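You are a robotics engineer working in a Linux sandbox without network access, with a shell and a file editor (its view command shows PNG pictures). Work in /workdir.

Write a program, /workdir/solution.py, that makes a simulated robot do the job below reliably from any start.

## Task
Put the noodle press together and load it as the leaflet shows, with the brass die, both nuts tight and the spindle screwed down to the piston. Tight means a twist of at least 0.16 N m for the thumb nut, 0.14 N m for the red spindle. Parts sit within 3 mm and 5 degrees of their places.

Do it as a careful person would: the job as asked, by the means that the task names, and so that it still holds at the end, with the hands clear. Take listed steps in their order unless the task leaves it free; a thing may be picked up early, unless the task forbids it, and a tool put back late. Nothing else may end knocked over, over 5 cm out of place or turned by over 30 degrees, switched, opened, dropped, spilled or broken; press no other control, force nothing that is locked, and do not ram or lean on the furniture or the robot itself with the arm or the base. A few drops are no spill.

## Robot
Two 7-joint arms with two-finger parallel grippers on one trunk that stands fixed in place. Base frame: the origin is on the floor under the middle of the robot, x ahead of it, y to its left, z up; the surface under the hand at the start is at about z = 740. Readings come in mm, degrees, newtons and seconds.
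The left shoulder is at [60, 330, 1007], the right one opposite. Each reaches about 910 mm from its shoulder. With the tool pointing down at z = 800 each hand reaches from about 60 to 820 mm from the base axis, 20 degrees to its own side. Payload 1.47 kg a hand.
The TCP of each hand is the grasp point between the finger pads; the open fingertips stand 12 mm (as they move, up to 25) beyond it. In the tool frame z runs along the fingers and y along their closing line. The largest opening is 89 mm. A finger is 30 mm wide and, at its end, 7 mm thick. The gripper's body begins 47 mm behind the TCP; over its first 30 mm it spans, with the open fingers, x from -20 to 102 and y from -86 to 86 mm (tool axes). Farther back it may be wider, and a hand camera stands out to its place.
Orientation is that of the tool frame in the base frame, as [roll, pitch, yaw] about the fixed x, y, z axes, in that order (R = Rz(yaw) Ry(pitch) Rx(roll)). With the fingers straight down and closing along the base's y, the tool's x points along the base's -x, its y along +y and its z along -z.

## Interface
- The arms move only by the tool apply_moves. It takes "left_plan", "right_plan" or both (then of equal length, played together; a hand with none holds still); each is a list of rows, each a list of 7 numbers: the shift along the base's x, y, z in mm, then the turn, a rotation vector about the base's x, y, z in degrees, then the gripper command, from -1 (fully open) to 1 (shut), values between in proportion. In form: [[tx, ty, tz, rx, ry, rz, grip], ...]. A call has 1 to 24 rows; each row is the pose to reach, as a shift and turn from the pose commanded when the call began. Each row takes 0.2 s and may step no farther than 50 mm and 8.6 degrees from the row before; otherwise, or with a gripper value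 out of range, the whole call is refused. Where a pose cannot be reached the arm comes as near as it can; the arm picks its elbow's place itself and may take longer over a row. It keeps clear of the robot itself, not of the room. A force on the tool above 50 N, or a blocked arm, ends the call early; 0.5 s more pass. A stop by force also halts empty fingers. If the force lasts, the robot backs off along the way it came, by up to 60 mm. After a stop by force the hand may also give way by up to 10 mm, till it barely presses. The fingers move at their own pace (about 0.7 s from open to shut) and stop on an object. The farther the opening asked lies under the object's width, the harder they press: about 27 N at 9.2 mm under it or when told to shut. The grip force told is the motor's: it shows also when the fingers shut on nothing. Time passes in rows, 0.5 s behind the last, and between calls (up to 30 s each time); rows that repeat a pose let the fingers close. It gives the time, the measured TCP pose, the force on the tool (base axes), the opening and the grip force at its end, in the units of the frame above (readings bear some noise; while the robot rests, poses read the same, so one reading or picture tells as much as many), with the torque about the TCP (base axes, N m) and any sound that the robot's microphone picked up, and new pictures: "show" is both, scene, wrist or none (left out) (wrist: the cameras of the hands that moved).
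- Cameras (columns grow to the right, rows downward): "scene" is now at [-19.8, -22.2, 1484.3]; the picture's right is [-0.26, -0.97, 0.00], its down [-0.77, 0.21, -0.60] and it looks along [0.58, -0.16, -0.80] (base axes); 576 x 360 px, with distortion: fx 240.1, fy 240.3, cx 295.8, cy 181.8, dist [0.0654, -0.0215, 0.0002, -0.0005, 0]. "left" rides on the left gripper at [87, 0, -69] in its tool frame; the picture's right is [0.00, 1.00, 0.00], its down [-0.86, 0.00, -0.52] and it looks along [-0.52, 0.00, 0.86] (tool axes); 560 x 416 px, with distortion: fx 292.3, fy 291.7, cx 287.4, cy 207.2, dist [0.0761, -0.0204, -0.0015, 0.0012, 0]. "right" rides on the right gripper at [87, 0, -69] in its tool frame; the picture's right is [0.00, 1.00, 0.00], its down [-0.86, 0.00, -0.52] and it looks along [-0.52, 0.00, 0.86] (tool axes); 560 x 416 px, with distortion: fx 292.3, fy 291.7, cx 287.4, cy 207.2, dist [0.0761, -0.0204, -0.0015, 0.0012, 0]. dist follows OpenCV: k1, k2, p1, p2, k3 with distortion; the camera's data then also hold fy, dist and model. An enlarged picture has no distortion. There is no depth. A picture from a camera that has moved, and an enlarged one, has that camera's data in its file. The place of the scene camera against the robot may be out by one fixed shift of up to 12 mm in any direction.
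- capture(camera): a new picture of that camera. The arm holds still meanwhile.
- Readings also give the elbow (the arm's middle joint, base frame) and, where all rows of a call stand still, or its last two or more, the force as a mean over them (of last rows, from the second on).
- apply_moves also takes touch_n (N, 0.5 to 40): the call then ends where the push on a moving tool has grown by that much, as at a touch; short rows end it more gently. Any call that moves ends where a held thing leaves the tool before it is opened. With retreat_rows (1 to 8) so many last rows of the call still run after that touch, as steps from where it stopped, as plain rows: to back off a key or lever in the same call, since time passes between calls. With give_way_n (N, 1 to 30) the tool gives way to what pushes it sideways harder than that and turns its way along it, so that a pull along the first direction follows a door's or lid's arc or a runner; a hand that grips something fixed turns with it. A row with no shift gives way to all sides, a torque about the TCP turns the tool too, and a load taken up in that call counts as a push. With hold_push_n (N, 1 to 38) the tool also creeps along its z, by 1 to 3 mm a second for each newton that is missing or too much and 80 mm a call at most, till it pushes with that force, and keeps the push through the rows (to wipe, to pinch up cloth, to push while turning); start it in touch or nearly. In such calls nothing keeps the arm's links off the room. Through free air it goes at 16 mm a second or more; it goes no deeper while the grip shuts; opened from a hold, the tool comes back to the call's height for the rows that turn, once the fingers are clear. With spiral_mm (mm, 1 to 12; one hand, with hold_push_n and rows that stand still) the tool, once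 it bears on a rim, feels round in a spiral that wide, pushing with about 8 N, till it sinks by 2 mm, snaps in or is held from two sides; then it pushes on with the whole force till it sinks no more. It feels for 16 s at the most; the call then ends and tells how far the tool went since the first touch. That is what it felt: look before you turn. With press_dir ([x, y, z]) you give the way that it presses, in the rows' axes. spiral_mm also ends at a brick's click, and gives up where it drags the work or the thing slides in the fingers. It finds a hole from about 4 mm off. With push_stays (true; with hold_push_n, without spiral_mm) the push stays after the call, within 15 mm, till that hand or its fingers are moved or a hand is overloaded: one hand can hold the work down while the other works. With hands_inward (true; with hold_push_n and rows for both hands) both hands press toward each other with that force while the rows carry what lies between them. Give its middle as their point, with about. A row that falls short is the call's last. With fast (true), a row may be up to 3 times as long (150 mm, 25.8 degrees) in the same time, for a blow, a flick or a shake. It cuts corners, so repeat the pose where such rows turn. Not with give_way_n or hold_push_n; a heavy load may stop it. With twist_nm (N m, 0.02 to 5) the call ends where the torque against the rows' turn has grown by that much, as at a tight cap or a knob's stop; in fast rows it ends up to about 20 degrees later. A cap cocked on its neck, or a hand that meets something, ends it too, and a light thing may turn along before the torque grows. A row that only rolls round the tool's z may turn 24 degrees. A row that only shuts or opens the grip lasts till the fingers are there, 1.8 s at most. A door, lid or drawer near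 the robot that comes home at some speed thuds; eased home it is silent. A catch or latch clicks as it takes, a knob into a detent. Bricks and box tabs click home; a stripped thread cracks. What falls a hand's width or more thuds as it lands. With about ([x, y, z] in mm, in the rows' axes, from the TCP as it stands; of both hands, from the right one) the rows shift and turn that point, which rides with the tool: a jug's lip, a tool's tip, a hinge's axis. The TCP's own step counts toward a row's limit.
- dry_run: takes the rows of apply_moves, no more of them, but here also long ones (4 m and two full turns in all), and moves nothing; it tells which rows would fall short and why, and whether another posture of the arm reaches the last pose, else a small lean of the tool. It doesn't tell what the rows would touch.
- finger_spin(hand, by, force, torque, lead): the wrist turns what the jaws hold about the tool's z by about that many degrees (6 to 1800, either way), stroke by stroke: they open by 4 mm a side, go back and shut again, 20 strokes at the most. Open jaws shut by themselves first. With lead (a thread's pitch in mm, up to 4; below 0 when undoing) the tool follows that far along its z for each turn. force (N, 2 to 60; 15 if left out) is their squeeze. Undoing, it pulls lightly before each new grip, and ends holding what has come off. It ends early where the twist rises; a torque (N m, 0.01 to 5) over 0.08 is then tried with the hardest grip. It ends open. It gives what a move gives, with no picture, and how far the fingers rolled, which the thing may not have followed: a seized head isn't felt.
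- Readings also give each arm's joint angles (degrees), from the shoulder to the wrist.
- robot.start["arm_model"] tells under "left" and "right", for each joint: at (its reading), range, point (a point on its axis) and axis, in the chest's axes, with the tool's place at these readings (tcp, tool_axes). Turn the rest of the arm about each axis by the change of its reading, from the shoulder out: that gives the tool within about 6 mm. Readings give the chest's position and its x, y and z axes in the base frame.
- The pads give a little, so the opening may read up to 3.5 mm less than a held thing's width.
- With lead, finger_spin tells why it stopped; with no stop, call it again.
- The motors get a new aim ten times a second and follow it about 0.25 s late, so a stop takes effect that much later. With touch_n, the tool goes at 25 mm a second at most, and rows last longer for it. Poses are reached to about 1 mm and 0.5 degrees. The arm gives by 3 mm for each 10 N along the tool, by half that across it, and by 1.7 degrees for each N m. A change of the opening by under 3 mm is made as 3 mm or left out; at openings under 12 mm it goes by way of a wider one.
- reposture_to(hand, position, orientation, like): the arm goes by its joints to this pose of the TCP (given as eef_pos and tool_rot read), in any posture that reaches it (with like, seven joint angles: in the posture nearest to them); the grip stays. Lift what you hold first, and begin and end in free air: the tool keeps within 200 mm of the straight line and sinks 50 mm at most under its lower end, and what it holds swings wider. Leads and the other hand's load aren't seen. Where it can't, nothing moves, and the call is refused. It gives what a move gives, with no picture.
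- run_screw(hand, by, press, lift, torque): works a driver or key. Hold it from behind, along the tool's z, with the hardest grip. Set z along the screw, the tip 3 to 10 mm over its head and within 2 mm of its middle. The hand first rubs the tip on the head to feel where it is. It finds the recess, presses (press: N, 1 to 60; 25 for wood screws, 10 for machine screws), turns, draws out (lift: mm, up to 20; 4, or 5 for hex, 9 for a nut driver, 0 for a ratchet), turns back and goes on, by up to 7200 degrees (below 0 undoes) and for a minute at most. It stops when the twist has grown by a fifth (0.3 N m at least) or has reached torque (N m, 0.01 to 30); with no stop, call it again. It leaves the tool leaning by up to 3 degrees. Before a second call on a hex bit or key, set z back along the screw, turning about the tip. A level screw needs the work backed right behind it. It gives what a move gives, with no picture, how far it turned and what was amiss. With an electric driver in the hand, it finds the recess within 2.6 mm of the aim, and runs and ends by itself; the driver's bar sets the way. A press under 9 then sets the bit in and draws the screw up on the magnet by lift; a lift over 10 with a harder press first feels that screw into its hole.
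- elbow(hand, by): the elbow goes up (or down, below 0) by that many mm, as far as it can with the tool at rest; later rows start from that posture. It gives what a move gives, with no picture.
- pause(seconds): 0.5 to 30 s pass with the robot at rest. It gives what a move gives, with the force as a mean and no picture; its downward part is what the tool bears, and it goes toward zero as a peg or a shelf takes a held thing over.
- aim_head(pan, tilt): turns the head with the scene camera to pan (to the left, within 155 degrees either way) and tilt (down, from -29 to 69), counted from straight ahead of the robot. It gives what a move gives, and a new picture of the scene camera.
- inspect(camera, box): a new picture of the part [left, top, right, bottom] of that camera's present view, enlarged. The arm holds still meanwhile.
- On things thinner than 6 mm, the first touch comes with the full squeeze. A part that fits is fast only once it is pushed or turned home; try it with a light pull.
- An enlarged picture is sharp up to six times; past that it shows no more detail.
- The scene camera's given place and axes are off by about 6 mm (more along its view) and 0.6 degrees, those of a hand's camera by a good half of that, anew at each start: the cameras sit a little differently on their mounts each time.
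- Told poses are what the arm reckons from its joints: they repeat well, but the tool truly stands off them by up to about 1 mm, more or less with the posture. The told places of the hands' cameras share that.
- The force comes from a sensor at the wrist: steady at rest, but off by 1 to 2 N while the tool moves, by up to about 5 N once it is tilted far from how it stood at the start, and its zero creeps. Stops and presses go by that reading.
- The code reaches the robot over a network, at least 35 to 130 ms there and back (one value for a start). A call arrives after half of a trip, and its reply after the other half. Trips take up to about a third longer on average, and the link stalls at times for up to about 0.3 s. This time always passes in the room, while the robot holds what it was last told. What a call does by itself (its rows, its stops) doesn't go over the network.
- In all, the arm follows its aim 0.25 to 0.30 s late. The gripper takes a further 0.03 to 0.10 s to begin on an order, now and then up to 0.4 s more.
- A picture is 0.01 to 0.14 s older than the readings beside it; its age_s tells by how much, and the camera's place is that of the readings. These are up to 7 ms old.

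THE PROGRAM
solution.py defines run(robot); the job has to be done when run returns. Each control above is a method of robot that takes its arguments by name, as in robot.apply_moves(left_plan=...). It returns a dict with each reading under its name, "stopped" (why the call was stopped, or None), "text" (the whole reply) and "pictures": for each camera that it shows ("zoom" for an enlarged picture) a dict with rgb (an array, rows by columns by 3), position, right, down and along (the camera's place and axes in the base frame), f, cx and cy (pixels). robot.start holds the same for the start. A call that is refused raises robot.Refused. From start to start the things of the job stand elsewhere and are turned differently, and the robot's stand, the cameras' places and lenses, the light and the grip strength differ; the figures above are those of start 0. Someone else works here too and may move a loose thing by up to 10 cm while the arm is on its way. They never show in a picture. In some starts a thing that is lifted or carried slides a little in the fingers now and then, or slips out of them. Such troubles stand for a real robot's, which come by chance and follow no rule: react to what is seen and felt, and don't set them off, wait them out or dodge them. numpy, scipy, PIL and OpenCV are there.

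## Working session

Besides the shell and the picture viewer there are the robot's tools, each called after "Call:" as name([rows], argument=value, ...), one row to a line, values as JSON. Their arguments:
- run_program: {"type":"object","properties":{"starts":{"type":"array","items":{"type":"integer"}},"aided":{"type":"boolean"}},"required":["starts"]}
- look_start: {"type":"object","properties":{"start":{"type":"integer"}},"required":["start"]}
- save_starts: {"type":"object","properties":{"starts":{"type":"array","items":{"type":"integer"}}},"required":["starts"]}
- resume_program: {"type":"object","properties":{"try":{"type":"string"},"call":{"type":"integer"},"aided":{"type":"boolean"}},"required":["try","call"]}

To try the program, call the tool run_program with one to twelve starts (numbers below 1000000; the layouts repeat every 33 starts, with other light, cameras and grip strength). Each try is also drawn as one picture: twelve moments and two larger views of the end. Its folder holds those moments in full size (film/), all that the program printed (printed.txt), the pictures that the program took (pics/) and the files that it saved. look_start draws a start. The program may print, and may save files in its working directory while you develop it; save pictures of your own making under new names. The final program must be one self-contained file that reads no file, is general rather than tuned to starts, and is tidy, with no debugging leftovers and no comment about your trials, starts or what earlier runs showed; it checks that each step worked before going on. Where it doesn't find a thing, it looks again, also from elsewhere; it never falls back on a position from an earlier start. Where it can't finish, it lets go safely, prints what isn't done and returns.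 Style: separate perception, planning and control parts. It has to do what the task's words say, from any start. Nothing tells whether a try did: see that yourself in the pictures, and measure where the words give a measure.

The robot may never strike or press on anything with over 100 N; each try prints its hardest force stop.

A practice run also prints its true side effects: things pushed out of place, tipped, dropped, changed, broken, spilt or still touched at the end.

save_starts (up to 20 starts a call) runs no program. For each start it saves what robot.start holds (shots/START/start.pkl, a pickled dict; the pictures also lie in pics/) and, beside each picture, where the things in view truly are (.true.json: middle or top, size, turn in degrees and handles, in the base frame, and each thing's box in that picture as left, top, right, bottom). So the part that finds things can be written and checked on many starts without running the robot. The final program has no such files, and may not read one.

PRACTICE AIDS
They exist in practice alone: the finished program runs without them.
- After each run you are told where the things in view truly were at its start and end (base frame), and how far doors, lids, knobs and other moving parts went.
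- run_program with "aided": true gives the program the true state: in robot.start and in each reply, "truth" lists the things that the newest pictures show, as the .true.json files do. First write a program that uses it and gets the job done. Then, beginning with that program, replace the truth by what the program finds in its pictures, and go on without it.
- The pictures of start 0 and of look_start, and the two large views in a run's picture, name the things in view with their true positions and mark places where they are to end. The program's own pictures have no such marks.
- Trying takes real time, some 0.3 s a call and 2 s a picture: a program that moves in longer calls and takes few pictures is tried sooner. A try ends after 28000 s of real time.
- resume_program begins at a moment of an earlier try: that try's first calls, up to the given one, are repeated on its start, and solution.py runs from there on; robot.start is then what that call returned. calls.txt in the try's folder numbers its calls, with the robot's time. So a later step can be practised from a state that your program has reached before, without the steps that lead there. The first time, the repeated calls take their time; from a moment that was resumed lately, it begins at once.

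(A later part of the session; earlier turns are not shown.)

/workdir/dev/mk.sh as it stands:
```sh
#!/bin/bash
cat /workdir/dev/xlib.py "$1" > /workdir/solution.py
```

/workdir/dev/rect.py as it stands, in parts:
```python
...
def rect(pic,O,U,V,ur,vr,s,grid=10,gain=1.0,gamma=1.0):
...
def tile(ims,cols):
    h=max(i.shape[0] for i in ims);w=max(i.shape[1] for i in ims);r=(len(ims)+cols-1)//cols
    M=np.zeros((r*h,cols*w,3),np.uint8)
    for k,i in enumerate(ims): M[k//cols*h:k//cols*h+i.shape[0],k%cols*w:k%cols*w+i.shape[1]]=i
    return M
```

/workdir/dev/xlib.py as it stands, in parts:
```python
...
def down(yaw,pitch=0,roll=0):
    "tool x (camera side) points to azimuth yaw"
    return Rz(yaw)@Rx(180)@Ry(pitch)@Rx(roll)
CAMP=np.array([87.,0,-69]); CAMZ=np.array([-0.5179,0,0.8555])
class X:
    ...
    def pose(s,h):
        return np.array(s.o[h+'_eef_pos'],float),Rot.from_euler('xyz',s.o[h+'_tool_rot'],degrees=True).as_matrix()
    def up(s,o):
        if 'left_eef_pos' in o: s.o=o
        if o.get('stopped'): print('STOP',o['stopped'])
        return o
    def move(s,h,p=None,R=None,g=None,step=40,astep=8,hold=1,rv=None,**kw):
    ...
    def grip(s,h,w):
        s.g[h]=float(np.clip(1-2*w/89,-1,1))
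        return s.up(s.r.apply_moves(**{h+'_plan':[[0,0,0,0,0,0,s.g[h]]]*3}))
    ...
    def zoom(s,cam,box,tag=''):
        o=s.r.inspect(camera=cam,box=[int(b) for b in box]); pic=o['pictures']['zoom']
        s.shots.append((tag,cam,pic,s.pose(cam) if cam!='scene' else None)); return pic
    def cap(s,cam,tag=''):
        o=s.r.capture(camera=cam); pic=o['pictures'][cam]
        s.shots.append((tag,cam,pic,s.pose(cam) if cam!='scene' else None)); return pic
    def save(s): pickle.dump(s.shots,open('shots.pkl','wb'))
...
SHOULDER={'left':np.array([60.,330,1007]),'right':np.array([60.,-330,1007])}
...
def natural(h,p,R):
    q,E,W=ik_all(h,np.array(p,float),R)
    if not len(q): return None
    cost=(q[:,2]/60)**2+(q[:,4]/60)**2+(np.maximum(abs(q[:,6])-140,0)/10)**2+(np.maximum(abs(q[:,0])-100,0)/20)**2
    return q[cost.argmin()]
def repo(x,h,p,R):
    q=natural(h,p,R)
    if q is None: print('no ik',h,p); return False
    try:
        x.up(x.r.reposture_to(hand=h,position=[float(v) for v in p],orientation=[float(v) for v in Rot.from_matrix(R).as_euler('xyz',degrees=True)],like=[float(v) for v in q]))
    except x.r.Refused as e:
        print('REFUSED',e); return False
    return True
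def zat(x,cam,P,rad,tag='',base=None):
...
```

View /tmp/m.png

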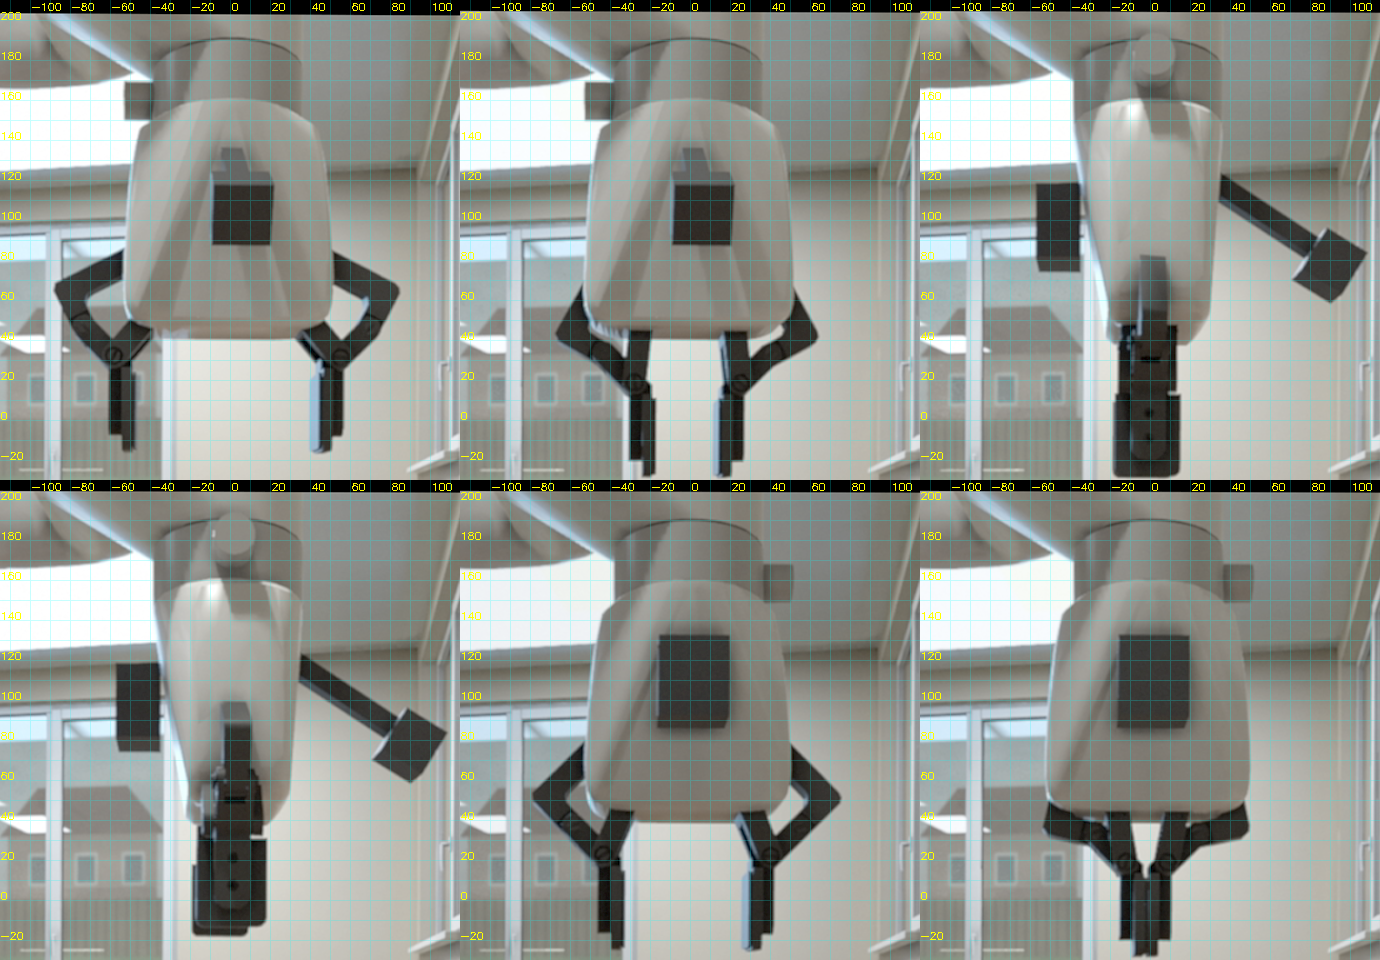

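View /tmp/m2.png

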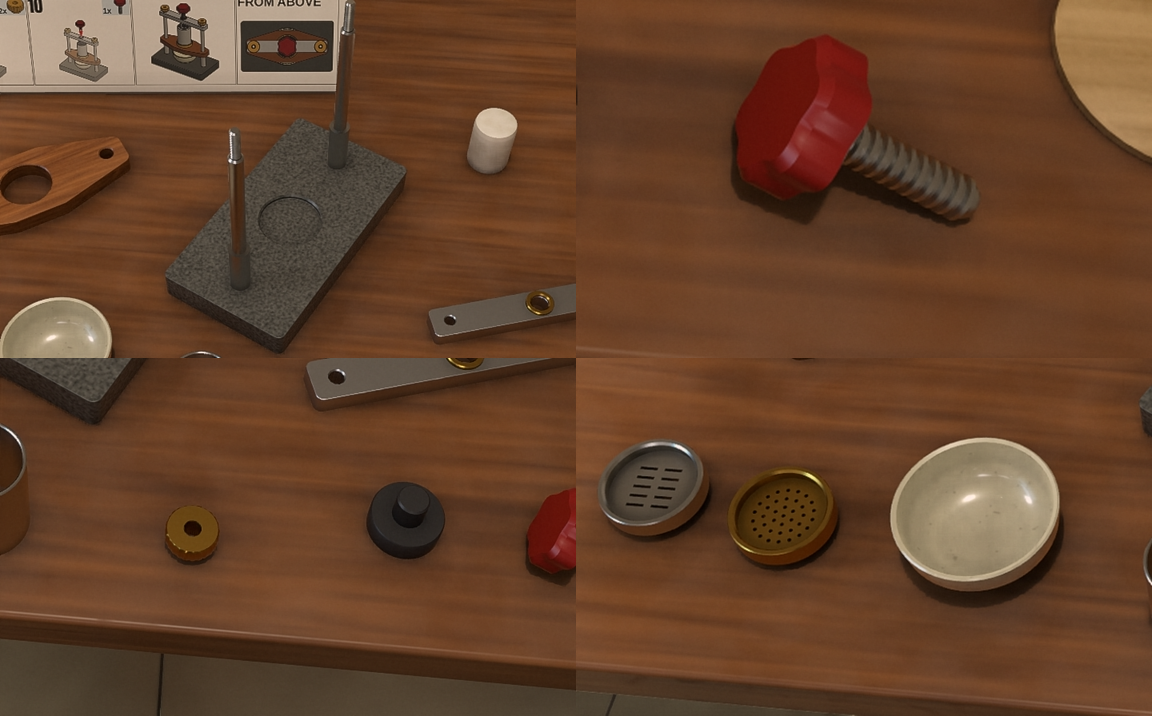

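```bash
cd /workdir; cat > dev/e1.py <<'E'
def run(robot):
    x=X(robot)
    x.move('left',[450,330,1080])
    repo(x,'left',[450,330,1050],down(-20))
    repo(x,'right',[450,-300,1100],down(0))
    def tip(w): return 25-13*(w/89)**3
    def side(h,o,P,rad,tag,d=260):
        # camera of hand o looks horizontally at P
        az=-90 if o=='right' else 90
        R=down(az,-58.8); p=np.array(P,float)-R@(CAMP+CAMZ*d)
        if not repo(x,o,p,R): return
        x.up(robot.pause(seconds=0.5)); zat(x,o,P,rad,tag); x.shots[-1]=x.shots[-1]+(x.pose(h),)
    def show(h,P,zg,w0,yaw,rad,tag,off=0,wg=0,yshow=None,dz=0):
        o='right' if h=='left' else 'left'
        R=down(yaw); p=np.array([P[0],P[1],zg],float)+R[:,1]*off
        repo(x,h,[p[0],p[1],1040],R); x.grip(h,w0)
        x.move(h,p+[0,0,30],R); x.move(h,p,R,touch_n=6); x.show(h,tag)
        x.grip(h,wg); x.grip(h,wg); x.show(h,tag)
        x.move(h,[p[0],p[1],1060],R); x.up(robot.pause(seconds=1)); x.show(h,tag+' lifted')
        x.cap(h,tag+'inhand')
        Q=np.array([470,130 if h=='left' else -130,1080.]); R2=down(-90 if yshow is None else yshow) if h=='left' else down(90 if yshow is None else yshow)
        x.move(h,Q,R2)
        side(h,o,Q-R2[:,1]*off+[0,0,dz],rad,tag)
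        x.move(o,x.pose(o)[0]+[0,-120 if o=='right' else 120,30])
        x.move(h,[p[0],p[1],1060],R)
        x.move(h,p+[0,0,10],R); x.move(h,p,R,touch_n=4); x.grip(h,w0); x.move(h,[p[0],p[1],1060],R)
    show('left',(427,242),768,75,0,30,'die',dz=-20)
    show('left',(409,132),790,25,0,50,'dish',off=43,dz=-25)
    show('left',(597,170),767,30,-67,100,'cradle',off=30,yshow=0,dz=-20)
    repo(x,'left',[450,330,1080],down(-20))
    show('right',(457,-500),772,50,0,20,'nut',dz=-24)
    show('right',(326,-216),785,40,30,28,'piston',dz=-28)
    show('right',(430,-273),767,50,97,100,'bar',yshow=0,dz=-20)
    # stand from the side
    repo(x,'left',[400,450,1120],down(0))
    R=down(-128+0,-50); P=np.array([527,-68,850.]); p=P-R@(CAMP+CAMZ*300)
    repo(x,'right',p+[0,0,150],R); x.move('right',p+[0,0,20],R,hold=3); x.show('right')
    zat(x,'right',P,130,'stand')
    u=np.array([np.cos(np.radians(-38)),np.sin(np.radians(-38)),0])
    for z in (790,935): zat(x,'right',np.array([527,-68,z])+80*u,40,'post')
    x.save()
E
dev/mk.sh dev/e1.py
```

```text
(no output)
```

Call:
run_program(starts=[0])

```text
start 0: the program ran to its end; ended at 215 s after 124 calls; force stops 0; side effects: none; picture: runs/007_start0/film.png
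truly, at the start (base frame, mm): noodle press stand middle [527.0, -68.0, 847.0], turned -38.0 degrees; noodle dish middle [409.0, 132.0, 759.0], turned -108.0 degrees; wooden cradle middle [597.0, 170.0, 748.0], turned 113.0 degrees; brass die middle [427.0, 242.0, 750.0], turned -3.0 degrees; steel barrel middle [350.0, 17.0, 775.0], turned -12.0 degrees; rice dough middle [606.0, -266.0, 766.0], turned 71.0 degrees; piston middle [326.0, -216.0, 757.0], turned -176.0 degrees; cross bar middle [430.0, -273.0, 749.0], turned -83.0 degrees; thumb nut middle [457.0, -500.0, 748.0], turned -42.0 degrees; thumb nut middle [326.0, -95.0, 748.0], turned -90.0 degrees; red spindle middle [296.0, -316.0, 756.0], turned 177.0 degrees; spindle rest middle [504.0, -440.0, 755.0], turned -100.0 degrees; dough board middle [325.0, -423.0, 742.0], turned -100.0 degrees; slotted steel die middle [451.0, 316.0, 750.0], turned -100.0 degrees
truly, at the end (base frame, mm): noodle press stand middle [527.0, -68.0, 847.0], turned -37.0 degrees; noodle dish middle [410.0, 125.0, 759.0], turned -105.0 degrees; wooden cradle middle [596.0, 170.0, 748.0], turned 114.0 degrees; brass die middle [426.0, 241.0, 750.0], turned -3.0 degrees; steel barrel middle [350.0, 17.0, 775.0], turned -12.0 degrees; rice dough middle [606.0, -266.0, 766.0], turned 71.0 degrees; piston middle [326.0, -216.0, 757.0], turned -176.0 degrees; cross bar middle [430.0, -273.0, 749.0], turned -83.0 degrees; thumb nut middle [552.0, -232.0, 748.0], turned 78.0 degrees; thumb nut middle [326.0, -95.0, 748.0], turned -90.0 degrees; red spindle middle [296.0, -316.0, 756.0], turned 177.0 degrees; dough board middle [325.0, -423.0, 742.0], turned -100.0 degrees; spindle rest middle [504.0, -440.0, 755.0], turned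 -100.0 degrees; slotted steel die middle [451.0, 316.0, 750.0], turned -100.0 degrees; steamer lid middle [536.0, 614.0, 766.0], turned -100.0 degrees
.0] F [-0.2, 0.2, -0.5] T [-0.04, -0.05, 0.0] w 30.0 0.1 q [17.9, 29.6, 0.7, 112.4, -0.5, 38.0, -48.0]
cradle left t 85.2 [570.2, 157.9, 767.2] [180.0, -0.1, -67.0] F [-0.2, 0.4, -0.3] T [-0.1, -0.01, -0.01] w 18.0 27.3 q [17.9, 29.6, 0.7, 112.3, -0.5, 38.1, -48.0]
cradle lifted left t 89.1 [568.9, 158.7, 1059.8] [179.9, 0.0, -67.0] F [-0.2, 0.4, -1.4] T [-0.06, -0.01, -0.01] w 18.0 26.7 q [16.7, 11.7, 2.1, 87.2, -0.4, 81.1, -48.1]
nut right t 117.2 [457.4, -500.9, 772.4] [180.0, 0.1, -0.1] F [0.6, 0.0, 0.1] T [0.02, 0.08, 0.01] w 50.0 0.0 q [-25.9, 13.8, 2.5, 136.7, -1.3, 29.6, -22.2]
nut right t 119.9 [457.4, -500.9, 772.5] [-180.0, 0.1, 0.4] F [0.7, 0.1, 0.4] T [0.04, 0.12, 0.01] w 29.2 26.8 q [-26.0, 13.7, 2.6, 136.8, -1.3, 29.6, -22.6]
nut lifted right t 123.9 [456.5, -499.5, 1060.1] [-179.6, 0.0, -0.1] F [0.6, 0.0, -0.3] T [0.02, 0.09, 0.01] w 29.2 26.5 q [-25.1, -9.2, 1.6, 111.6, 0.6, 77.8, -23.5]
STOP stopped in row 10 (right hand): the held thing left the tool; the commanded pose is now the measured one
piston right t 149.6 [325.8, -215.8, 785.2] [-179.9, 0.0, 30.0] F [0.6, 0.0, 0.1] T [0.01, 0.08, 0.01] w 39.6 0.1 q [23.6, -11.8, -0.4, 165.4, 0.1, 26.3, -6.9]
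piston right t 152.2 [325.8, -215.7, 785.2] [-179.9, 0.0, 30.0] F [0.8, 0.0, 0.1] T [0.02, 0.11, 0.01] w 18.0 26.7 q [23.6, -11.8, -0.4, 165.4, 0.1, 26.3, -6.9]
piston lifted right t 155.9 [326.2, -215.7, 1059.8] [-179.9, 0.0, 30.0] F [0.5, 0.1, -0.5] T [-0.01, 0.07, 0.0] w 18.0 26.6 q [24.0, -37.3, -0.7, 134.4, -0.3, 82.9, -6.4]
STOP stopped in row 2 (right hand): the force on the tool changed by as much as was asked; the commanded pose now lies on the row's line, as far along as the tool got
bar right t 180.1 [430.3, -273.3, 766.7] [179.9, 0.2, 97.0] F [0.6, 0.0, -0.1] T [0.0, 0.07, 0.0] w 49.6 0.0 q [10.3, 6.4, -1.5, 149.0, -0.1, 24.6, -88.0]
bar right t 182.9 [430.1, -273.3, 766.7] [179.9, 0.2, 97.0] F [0.4, -0.3, 0.1] T [-0.03, 0.08, -0.01] w 28.0 26.7 q [10.3, 6.4, -1.5, 149.0, -0.1, 24.6, -88.1]
bar lifted right t 186.8 [430.1, -273.2, 1060.2] [180.0, 0.0, 96.9] F [0.4, -0.2, -2.0] T [0.04, 0.06, 0.0] w 28.0 27.1 q [10.6, -20.3, -1.5, 121.9, -0.5, 78.4, -87.7]
STOP stopped in row 2 (right hand): the force on the tool changed by as much as was asked; the commanded pose now lies on the row's line, as far along as the tool got
 right t 214.5 [411.6, -215.7, 937.5] [-180.0, 50.0, -128.1] F [0.6, -0.3, -0.2] T [0.08, -0.04, 0.08] w 49.6 0.1 q [47.5, -47.1, -44.0, 171.4, 26.0, 10.0, 107.4]
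```

```bash
cd /workdir; head -c 2200 runs/007_start0/printed.txt | cut -c1-150; cat > /tmp/t.py <<'E'
import sys; sys.path.insert(0,'dev')
from rect import *
S=pickle.load(open('runs/007_start0/shots.pkl','rb'))
print([(s[0],len(s)) for s in S])
ims=[];ih=[]
for s in S:
    if len(s)==5:
        p,R=s[4]; rad={'die':34,'dish':50,'cradle':102,'nut':25,'piston':30,'bar':102}[s[0]]; off={'dish':43,'cradle':30}.get(s[0],0)
        c=p-R[:,1]*off
        ims.append(rect(s[2],c,[1,0,0],[0,0,1],(-rad*1.3,rad*1.3),(-22-rad*.8,-22+rad*.8),230/rad/1.3,grid=5 if rad<60 else 10,gamma=.6))
    elif 'inhand' in s[0]: ih.append(cv2.resize(s[2]['rgb'][...,::-1],None,fx=.7,fy=.7))
cv2.imwrite('/tmp/m.png',tile(ims,3))
cv2.imwrite('/tmp/m2.png',tile(ih,3))
E
python3 /tmp/t.py
```

```text
die left t 16.9 [427.5, 242.1, 768.6] [-180.0, 0.0, -0.2] F [-0.2, 0.1, 0.2] T [-0.02, -0.03, 0.0] w 74.8 0.1 q [13.8, 6.6, -0.4, 148.2, 0.2, 25.3, 13
die left t 19.6 [427.6, 242.1, 768.7] [179.9, 0.0, -0.2] F [0.0, 0.1, 0.3] T [0.0, -0.02, 0.0] w 56.8 26.5 q [13.8, 6.6, -0.4, 148.2, 0.3, 25.3, 13.0]
die lifted left t 23.6 [426.1, 241.9, 1059.5] [-179.6, 0.0, 0.3] F [-0.1, 0.0, -1.4] T [-0.01, -0.02, 0.0] w 56.8 27.0 q [13.1, -19.8, 0.6, 121.6, -0.
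STOP stopped in row 2 (left hand): the force on the tool changed by as much as was asked; the commanded pose now lies on the row's line, as far along 
dish left t 50.5 [409.2, 89.3, 790.3] [179.7, -0.1, 0.0] F [0.0, 0.2, -0.1] T [-0.04, -0.01, 0.0] w 25.2 0.1 q [27.9, 9.7, 6.5, 138.5, -1.8, 31.6, 35.
dish left t 53.1 [409.8, 89.7, 791.8] [-179.9, -0.1, 0.2] F [0.0, 1.0, 2.9] T [0.21, 0.0, 0.01] w 7.2 26.4 q [28.1, 9.6, 6.3, 138.3, -2.3, 32.1, 36.5]
dish lifted left t 56.8 [408.7, 88.3, 1058.1] [-180.0, 0.1, 0.0] F [0.1, 0.3, -1.4] T [-0.11, 0.0, 0.0] w 6.0 26.4 q [26.7, -10.7, 7.2, 113.3, 1.4, 77
STOP stopped in row 1 (left hand): the force on the tool changed by as much as was asked; the commanded pose now lies on the row's line, as far along 
cradle left t 82.7 [570.3, 157.9, 767.2] [180.0, 0.0, -67.0] F [-0.2, 0.2, -0.5] T [-0.04, -0.05, 0.0] w 30.0 0.1 q [17.9, 29.6, 0.7, 112.4, -0.5, 38.
cradle left t 85.2 [570.2, 157.9, 767.2] [180.0, -0.1, -67.0] F [-0.2, 0.4, -0.3] T [-0.1, -0.01, -0.01] w 18.0 27.3 q [17.9, 29.6, 0.7, 112.3, -0.5, 
cradle lifted left t 89.1 [568.9, 158.7, 1059.8] [179.9, 0.0, -67.0] F [-0.2, 0.4, -1.4] T [-0.06, -0.01, -0.01] w 18.0 26.7 q [16.7, 11.7, 2.1, 87.2,
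nut right t 117.2 [457.4, -500.9, 772.4] [180.0, 0.1, -0.1] F [0.6, 0.0, 0.1] T [0.02, 0.08, 0.01] w 50.0 0.0 q [-25.9, 13.8, 2.5, 136.7, -1.3, 29.6, 
nut right t 119.9 [457.4, -500.9, 772.5] [-180.0, 0.1, 0.4] F [0.7, 0.1, 0.4] T [0.04, 0.12, 0.01] w 29.2 26.8 q [-26.0, 13.7, 2.6, 136.8, -1.3, 29.6,
nut lifted right t 123.9 [456.5, -499.5, 1060.1] [-179.6, 0.0, -0.1] F [0.6, 0.0, -0.3] T [0.02, 0.09, 0.01] w 29.2 26.5 q [-2
[('dieinhand', 4), ('die', 5), ('dishinhand', 4), ('dish', 5), ('cradleinhand', 4), ('cradle', 5), ('nutinhand', 4), ('nut', 5), ('pistoninhand', 4), ('piston', 5), ('barinhand', 4), ('bar', 5), ('stand', 4), ('post', 4), ('post', 4)]
```

View /tmp/m.png

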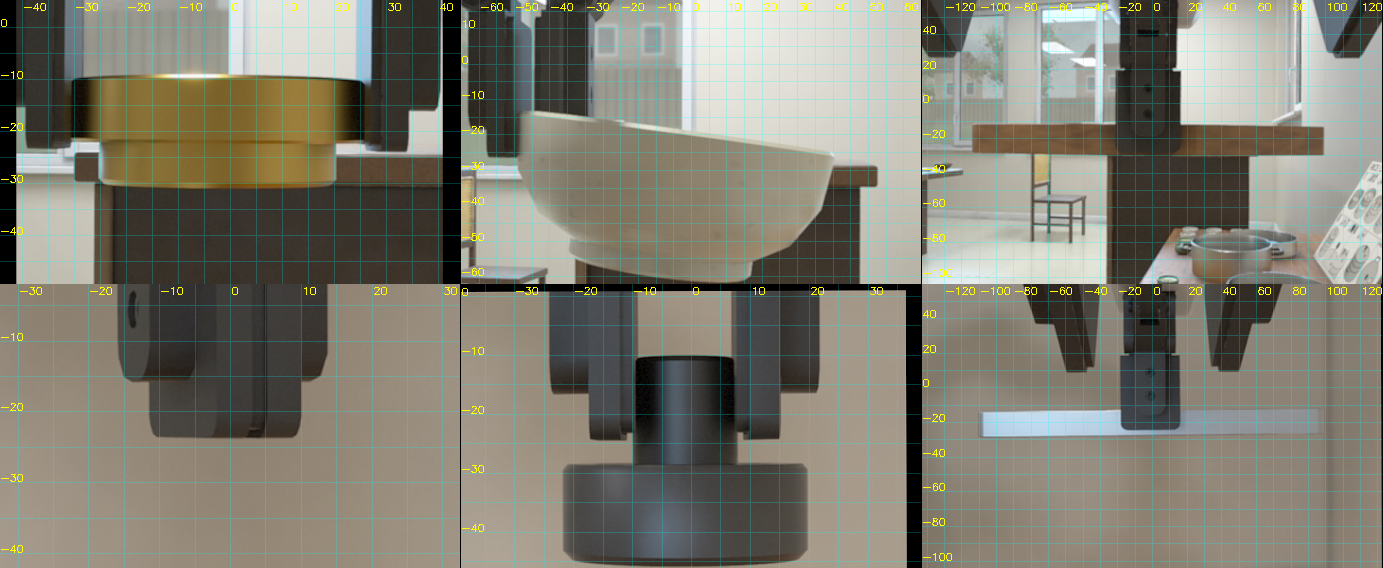

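View /tmp/m2.png

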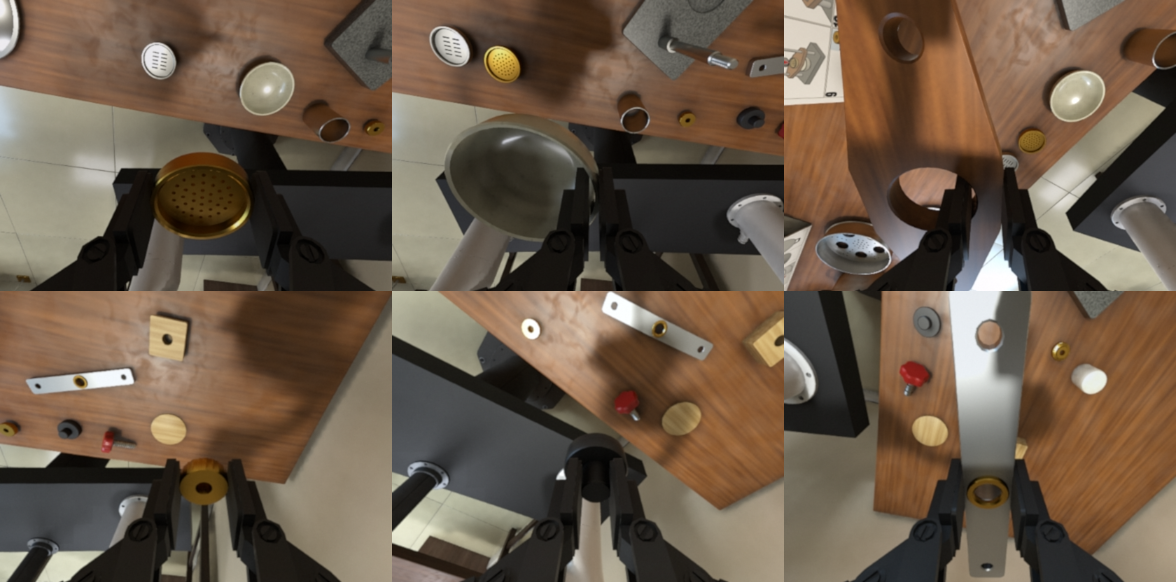

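```bash
cd /workdir; cat > /tmp/t.py <<'E'
import sys; sys.path.insert(0,'dev')
from rect import *
S=pickle.load(open('runs/007_start0/shots.pkl','rb'))
u=np.array([np.cos(np.radians(-37.5)),np.sin(np.radians(-37.5)),0])
ims=[rect(S[-3][2],[527,-68,0],u,[0,0,1],(-120,120),(725,965),2.5,gamma=.7),rect(S[-2][2],[527,-68,0],u,[0,0,1],(55,105),(750,830),7.5,grid=5,gamma=.7),rect(S[-1][2],[527,-68,0],u,[0,0,1],(55,105),(890,970),7.5,grid=5,gamma=.7)]
cv2.imwrite('/tmp/m.png',np.hstack([i[:600] for i in ims]))
S=pickle.load(open('runs/005_start0/shots.pkl','rb'))
D={s[0]:s[2] for s in S}
def top(k,c,z,r,yaw=0,r2=None,s=None,g=5):
    a=np.radians(yaw);U=[np.cos(a),np.sin(a),0];V=[-np.sin(a),np.cos(a),0]
    return rect(D[k],[c[0],c[1],z],U,V,(-r,r),(-(r2 or r),r2 or r),s or 175/r,grid=g,gamma=.7)
a=tile([top('die',(427,242),760,35),top('barrel',(350,17),810,35),top('nut',(457,-500),757,20),top('rest',(504,-440),770,35,-100)],4)
b=tile([top('cradle',(597,170),756,105,113,45,3.33,10),top('bar',(430,-273),754,105,97,45,3.33,10)],2)
cv2.imwrite('/tmp/m2.png',np.vstack([a[:,:1398],b[:,:1398]]))
E
python3 /tmp/t.py
```

```text
(no output)
```

View /tmp/m.png

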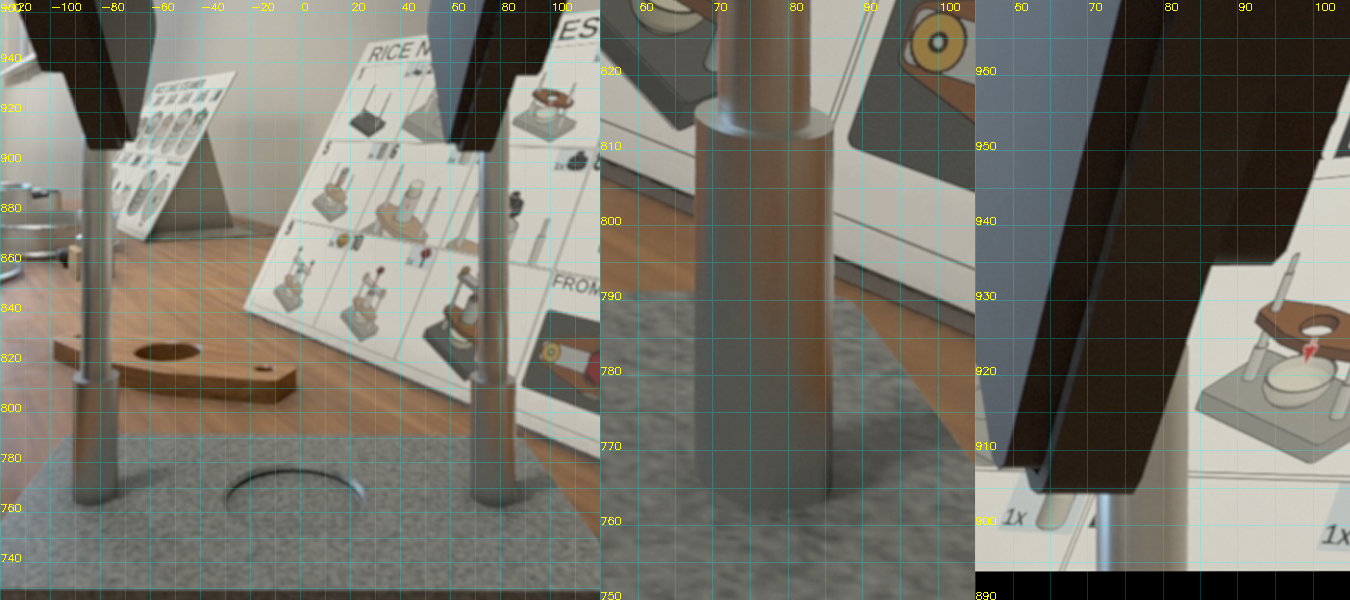

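View /tmp/m2.png

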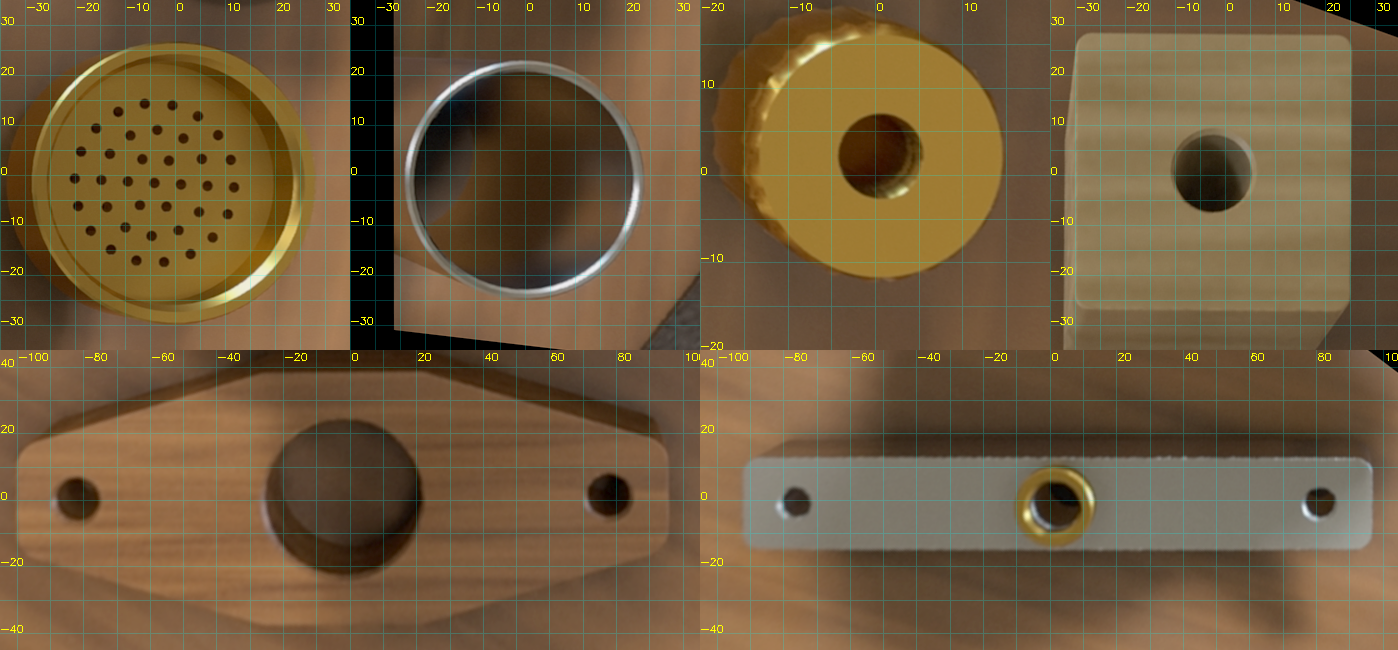

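```bash
cd /workdir
cat > dev/e1.py <<'E'
def run(robot):
    x=X(robot)
    T={}
    def note(o):
        for t in o.get('truth',[]): T[(t['name'],round(t['centre'][0]/30),round(t['centre'][1]/30))]=t
    PK={'left':([300,450,1170],down(20)),'right':([320,-380,1170],down(-10))}
    for h in ('left','right'):
        p,R=x.pose(h); x.move(h,[p[0],p[1],1130])
    order=('left','right') 
    for h in order:
        p,R=x.pose(h); x.move(h,[400,330 if h=='left' else -330,1130])
    for h in order: repo(x,h,*PK[h])
    o=x.up(robot.aim_head(pan=2,tilt=55)); sc=o['pictures']['scene']; note(o)
    x.shots.append(('wide','scene',sc,None))
    for r in (92,178):
        for c in (84,224,364): x.zoom('scene',[c,r,c+144,r+90],'tile')
    st=[t for t in T.values() if t['name']=='noodle press stand'][0]; C=np.array(st['centre'])
    h='left' if C[1]>0 else 'right'
    def view(h,P,u,pitch,d,rad,tag):
        S=SHOULDER[h]; az=np.degrees(np.arctan2(P[1]-S[1],P[0]-S[0]))
        for pt in (pitch,pitch+15,pitch+30,pitch+45):
            R=down(az+u,pt if abs(u)<60 else pitch); p=np.array(P,float)-R@(CAMP+CAMZ*d)
            if p[2]<1020: p=p-R@CAMZ*(1020-p[2])/abs((R@CAMZ)[2])
            q=natural(h,p,R)
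            if q is not None and q[3]>35 and np.hypot(*(p-S)[:2])>240 and p[0]<740: break
        else: return
        p0,R0=x.pose(h); y0=np.degrees(np.arctan2(R0[1,0],R0[0,0])); a0=np.degrees(np.arctan2(p0[1]-S[1],p0[0]-S[0]))
        u0=(y0-a0+180)%360-180
        if abs(u-u0)>120: x.move(h,(p+p0)/2+[0,0,20],down((az+a0)/2+(u+u0)/2))
        x.move(h,p,R,hold=4); zat(x,h,P,rad,tag)
    for u in (-120,0,120): view(h,[C[0],C[1],850],u,0,300,135,'stand')
    for u in (100,):
        for sg in (1,-1):
            a=np.radians(st['yaw']); view(h,[C[0]+sg*80*np.cos(a),C[1]+sg*80*np.sin(a),940],u,0,170,30,'stud')
    for hh in (h,'left' if h=='right' else 'right'):
        for t in sorted(T.values(),key=lambda t:t['centre'][1]):
            P=t['centre']
            if t['name'] in('noodle dish','wooden cradle','brass die','steel barrel','rice dough','piston','cross bar','thumb nut','red spindle') and (P[1]>0)==(hh=='left'):
                view(hh,P,20,0,300,max(t['size'])/2+22,t['name'])
        x.move(hh,*PK[hh])
    x.save(); pickle.dump(list(T.values()),open('truth.pkl','wb'))
E
dev/mk.sh dev/e1.py
```

```text
(no output)
```

Call:
run_program(starts=[0,2,5,7,9,13], aided=true)

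```text
start 0: the program ran to its end; ended at 68 s after 46 calls; force stops 0; side effects: none; picture: runs/008_start0/film.png
truly, at the start (base frame, mm): noodle press stand middle [527.0, -68.0, 847.0], turned -38.0 degrees; noodle dish middle [409.0, 132.0, 759.0], turned -108.0 degrees; wooden cradle middle [597.0, 170.0, 748.0], turned 113.0 degrees; brass die middle [427.0, 242.0, 750.0], turned -3.0 degrees; steel barrel middle [350.0, 17.0, 775.0], turned -12.0 degrees; rice dough middle [606.0, -266.0, 766.0], turned 71.0 degrees; piston middle [326.0, -216.0, 757.0], turned -176.0 degrees; cross bar middle [430.0, -273.0, 749.0], turned -83.0 degrees; thumb nut middle [457.0, -500.0, 748.0], turned -42.0 degrees; thumb nut middle [326.0, -95.0, 748.0], turned -90.0 degrees; red spindle middle [296.0, -316.0, 756.0], turned 177.0 degrees; spindle rest middle [504.0, -440.0, 755.0], turned -100.0 degrees; dough board middle [325.0, -423.0, 742.0], turned -100.0 degrees; slotted steel die middle [451.0, 316.0, 750.0], turned -100.0 degrees
truly, at the end (base frame, mm): noodle press stand middle [527.0, -68.0, 847.0], turned -38.0 degrees; noodle dish middle [409.0, 132.0, 759.0], turned -108.0 degrees; wooden cradle middle [597.0, 170.0, 748.0], turned 113.0 degrees; brass die middle [427.0, 242.0, 750.0], turned -3.0 degrees; steel barrel middle [350.0, 17.0, 775.0], turned -12.0 degrees; rice dough middle [606.0, -266.0, 766.0], turned 71.0 degrees; piston middle [326.0, -216.0, 757.0], turned -176.0 degrees; cross bar middle [430.0, -273.0, 749.0], turned -83.0 degrees; thumb nut middle [457.0, -500.0, 748.0], turned -42.0 degrees; thumb nut middle [326.0, -95.0, 748.0], turned -90.0 degrees; red spindle middle [296.0, -316.0, 756.0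], turned 177.0 degrees; dough board middle [325.0, -423.0, 742.0], turned -100.0 degrees

start 2: the program crashed; ended at 17 s after 14 calls; force stops 0; side effects: none; picture: runs/008_start2/film.png
truly, at the start (base frame, mm): noodle press stand middle [438.0, 118.0, 847.0], turned -88.0 degrees; noodle dish middle [374.0, 312.0, 759.0], turned 36.0 degrees; wooden cradle middle [554.0, 432.0, 748.0], turned 163.0 degrees; brass die middle [339.0, 453.0, 750.0], turned 48.0 degrees; steel barrel middle [610.0, -70.0, 775.0], turned 127.0 degrees; rice dough middle [372.0, -166.0, 769.0], turned -141.0 degrees; piston middle [565.0, 114.0, 757.0], turned 43.0 degrees; cross bar middle [496.0, -150.0, 749.0], turned -85.0 degrees; thumb nut middle [331.0, 42.0, 748.0], turned 12.0 degrees; thumb nut middle [759.0, -64.0, 748.0], turned 71.0 degrees; red spindle middle [650.0, -250.0, 756.0], turned 62.0 degrees; dough board middle [387.0, -114.0, 742.0], turned -74.0 degrees; spindle rest middle [601.0, -165.0, 755.0], turned -86.0 degrees
truly, at the end (base frame, mm): noodle press stand middle [438.0, 118.0, 847.0], turned -88.0 degrees; noodle dish middle [374.0, 312.0, 759.0], turned 36.0 degrees; wooden cradle middle [554.0, 432.0, 748.0], turned 163.0 degrees; brass die middle [339.0, 453.0, 750.0], turned 48.0 degrees; steel barrel middle [610.0, -70.0, 775.0], turned 127.0 degrees; rice dough middle [372.0, -166.0, 769.0], turned -141.0 degrees; piston middle [565.0, 114.0, 757.0], turned 43.0 degrees; cross bar middle [496.0, -150.0, 749.0], turned -85.0 degrees; thumb nut middle [331.0, 42.0, 748.0], turned 12.0 degrees; thumb nut middle [759.0, -64.0, 748.0], turned 71.0 degrees; red spindle middle [650.0, -250.0, 756.0], turned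 62.0 degrees; slotted steel die middle [362.0, 554.0, 750.0], turned -86.0 degrees
Traceback (most recent call last):
  File "solution.py", line 143, in run
    for u in (-120,0,120): view(h,[C[0],C[1],850],u,0,300,135,'stand')
                           ~~~~^^^^^^^^^^^^^^^^^^^^^^^^^^^^^^^^^^^^^^^
  File "solution.py", line 142, in view
    x.move(h,p,R,hold=4); zat(x,h,P,rad,tag)
    ~~~~~~^^^^^^^^^^^^^^
  File "solution.py", line 33, in move
    o=s.up(s.r.apply_moves(**{h+'_plan':[[float(v) for v in r] for r in rows]},**kw))
           ~~~~~~~~~~~~~~~^^^^^^^^^^^^^^^^^^^^^^^^^^^^^^^^^^^^^^^^^^^^^^^^^^^^^^^^^^
Refused: the rows must be a list of 1 to 24 entries

start 5: the program ran to its end; ended at 69 s after 46 calls; force stops 0; side effects: none; picture: runs/008_start5/film.png
truly, at the start (base frame, mm): noodle press stand middle [626.0, 206.0, 847.0], turned 108.0 degrees; noodle dish middle [408.0, 323.0, 759.0], turned 102.0 degrees; wooden cradle middle [525.0, 532.0, 748.0], turned 126.0 degrees; brass die middle [339.0, 419.0, 750.0], turned -11.0 degrees; steel barrel middle [436.0, 67.0, 775.0], turned -144.0 degrees; rice dough middle [417.0, -8.0, 766.0], turned 10.0 degrees; piston middle [461.0, 165.0, 757.0], turned 121.0 degrees; cross bar middle [838.0, 16.0, 749.0], turned -71.0 degrees; thumb nut middle [384.0, 194.0, 748.0], turned -34.0 degrees; thumb nut middle [607.0, 22.0, 748.0], turned 100.0 degrees; red spindle middle [682.0, -217.0, 756.0], turned -138.0 degrees; slotted steel die middle [340.0, 551.0, 750.0], turned -77.0 degrees; dough board middle [515.0, -178.0, 742.0], turned -77.0 degrees; spindle rest middle [686.0, -123.0, 755.0], turned -77.0 degrees; noodle press leaflet middle [822.0, 384.0, 873.0], turned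 -90.0 degrees
truly, at the end (base frame, mm): noodle press stand middle [626.0, 206.0, 847.0], turned 108.0 degrees; noodle dish middle [408.0, 323.0, 759.0], turned 102.0 degrees; wooden cradle middle [525.0, 532.0, 748.0], turned 126.0 degrees; brass die middle [339.0, 419.0, 750.0], turned -11.0 degrees; steel barrel middle [436.0, 67.0, 775.0], turned -144.0 degrees; rice dough middle [417.0, -8.0, 766.0], turned 10.0 degrees; piston middle [461.0, 165.0, 757.0], turned 121.0 degrees; cross bar middle [838.0, 16.0, 749.0], turned -71.0 degrees; thumb nut middle [384.0, 194.0, 748.0], turned -34.0 degrees; thumb nut middle [607.0, 22.0, 748.0], turned 100.0 degrees; red spindle middle [682.0, -217.0, 756.0], turned -138.0 degrees; slotted steel die middle [340.0, 551.0, 750.0], turned -77.0 degrees

start 7: the program ran to its end; ended at 70 s after 45 calls; force stops 0; side effects: none; picture: runs/008_start7/film.png
truly, at the start (base frame, mm): noodle press stand middle [534.0, 280.0, 847.0], turned -69.0 degrees; noodle dish middle [351.0, 393.0, 759.0], turned -7.0 degrees; wooden cradle middle [513.0, 578.0, 748.0], turned 137.0 degrees; brass die middle [322.0, 515.0, 750.0], turned -59.0 degrees; steel barrel middle [662.0, 309.0, 775.0], turned 25.0 degrees; rice dough middle [629.0, -154.0, 766.0], turned 108.0 degrees; piston middle [375.0, 242.0, 757.0], turned -52.0 degrees; cross bar middle [557.0, 98.0, 749.0], turned 24.0 degrees; thumb nut middle [441.0, 29.0, 748.0], turned 14.0 degrees; thumb nut middle [721.0, 139.0, 748.0], turned -67.0 degrees; red spindle middle [701.0, -132.0, 756.0], turned 92.0 degrees; slotted steel die middle [333.0, 618.0, 750.0], turned -75.0 degrees; dough board middle [526.0, -106.0, 742.0],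 turned -75.0 degrees
truly, at the end (base frame, mm): noodle press stand middle [534.0, 280.0, 847.0], turned -69.0 degrees; noodle dish middle [351.0, 393.0, 759.0], turned -7.0 degrees; wooden cradle middle [513.0, 578.0, 748.0], turned 137.0 degrees; brass die middle [322.0, 515.0, 750.0], turned -59.0 degrees; steel barrel middle [662.0, 309.0, 775.0], turned 25.0 degrees; rice dough middle [629.0, -154.0, 766.0], turned 108.0 degrees; piston middle [375.0, 242.0, 757.0], turned -52.0 degrees; cross bar middle [557.0, 98.0, 749.0], turned 24.0 degrees; thumb nut middle [441.0, 29.0, 748.0], turned 14.0 degrees; thumb nut middle [721.0, 139.0, 748.0], turned -67.0 degrees; red spindle middle [701.0, -132.0, 756.0], turned 92.0 degrees

start 9: the program ran to its end; ended at 63 s after 40 calls; force stops 0; side effects: none; picture: runs/008_start9/film.png
truly, at the start (base frame, mm): noodle press stand middle [680.0, 150.0, 847.0], turned 91.0 degrees; noodle dish middle [504.0, 202.0, 759.0], turned 75.0 degrees; wooden cradle middle [667.0, 371.0, 748.0], turned 145.0 degrees; brass die middle [472.0, 389.0, 750.0], turned 27.0 degrees; steel barrel middle [697.0, -315.0, 775.0], turned 154.0 degrees; rice dough middle [509.0, 10.0, 766.0], turned 79.0 degrees; piston middle [574.0, -317.0, 757.0], turned 134.0 degrees; cross bar middle [640.0, -146.0, 749.0], turned -94.0 degrees; thumb nut middle [886.0, -66.0, 748.0], turned -154.0 degrees; thumb nut middle [862.0, 95.0, 748.0], turned 2.0 degrees; red spindle middle [713.0, -22.0, 756.0], turned 74.0 degrees; dough board middle [557.0, -206.0, 742.0], turned -87.0 degrees; spindle rest middle [736.0, -181.0, 755.0], turned -87.0 degrees
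truly, at the end (base frame, mm): noodle press stand middle [680.0, 150.0, 847.0], turned 91.0 degrees; noodle dish middle [504.0, 202.0, 759.0], turned 75.0 degrees; wooden cradle middle [667.0, 371.0, 748.0], turned 145.0 degrees; brass die middle [472.0, 389.0, 750.0], turned 27.0 degrees; steel barrel middle [697.0, -315.0, 775.0], turned 154.0 degrees; rice dough middle [509.0, 10.0, 766.0], turned 79.0 degrees; piston middle [574.0, -317.0, 757.0], turned 134.0 degrees; cross bar middle [640.0, -146.0, 749.0], turned -94.0 degrees; thumb nut middle [886.0, -66.0, 748.0], turned -154.0 degrees; thumb nut middle [862.0, 95.0, 748.0], turned 2.0 degrees; red spindle middle [713.0, -22.0, 756.0], turned 74.0 degrees
STOP stopped in row 4 (right hand): the arm was blocked (forearm on something outside); the commanded pose is now the measured one

start 13: the program ran to its end; ended at 70 s after 47 calls; force stops 0; side effects: none; picture: runs/008_start13/film.png
truly, at the start (base frame, mm): noodle press stand middle [438.0, -93.0, 847.0], turned -174.0 degrees; noodle dish middle [393.0, 152.0, 759.0], turned -166.0 degrees; wooden cradle middle [560.0, 273.0, 748.0], turned -88.0 degrees; brass die middle [547.0, 84.0, 750.0], turned 106.0 degrees; steel barrel middle [610.0, -290.0, 775.0], turned 140.0 degrees; rice dough middle [553.0, -419.0, 769.0], turned -173.0 degrees; piston middle [624.0, -77.0, 757.0], turned 21.0 degrees; cross bar middle [546.0, -532.0, 749.0], turned -179.0 degrees; thumb nut middle [688.0, -312.0, 748.0], turned -121.0 degrees; thumb nut middle [472.0, -196.0, 748.0], turned 117.0 degrees; red spindle middle [359.0, -295.0, 756.0], turned -154.0 degrees; dough board middle [509.0, -438.0, 742.0], turned -90.0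 degrees; slotted steel die middle [343.0, 286.0, 750.0], turned -82.0 degrees; spindle rest middle [624.0, -418.0, 755.0], turned -82.0 degrees
truly, at the end (base frame, mm): noodle press stand middle [438.0, -93.0, 847.0], turned -174.0 degrees; noodle dish middle [393.0, 152.0, 759.0], turned -166.0 degrees; wooden cradle middle [560.0, 273.0, 748.0], turned -88.0 degrees; brass die middle [547.0, 84.0, 750.0], turned 106.0 degrees; steel barrel middle [610.0, -290.0, 775.0], turned 140.0 degrees; rice dough middle [553.0, -419.0, 769.0], turned -173.0 degrees; piston middle [624.0, -77.0, 757.0], turned 21.0 degrees; cross bar middle [546.0, -532.0, 749.0], turned -179.0 degrees; thumb nut middle [688.0, -312.0, 748.0], turned -121.0 degrees; thumb nut middle [472.0, -196.0, 748.0], turned 117.0 degrees; red spindle middle [359.0, -295.0, 756.0], turned -154.0 degrees; steamer lid middle [333.0, 596.0, 766.0], turned -82.0 degrees
```

```bash
ls /workdir/runs
```

```text
002_start1
003_start0
004_start0
005_start0
006_start0
007_start0
008_start0
008_start13
008_start2
008_start5
008_start7
008_start9
```

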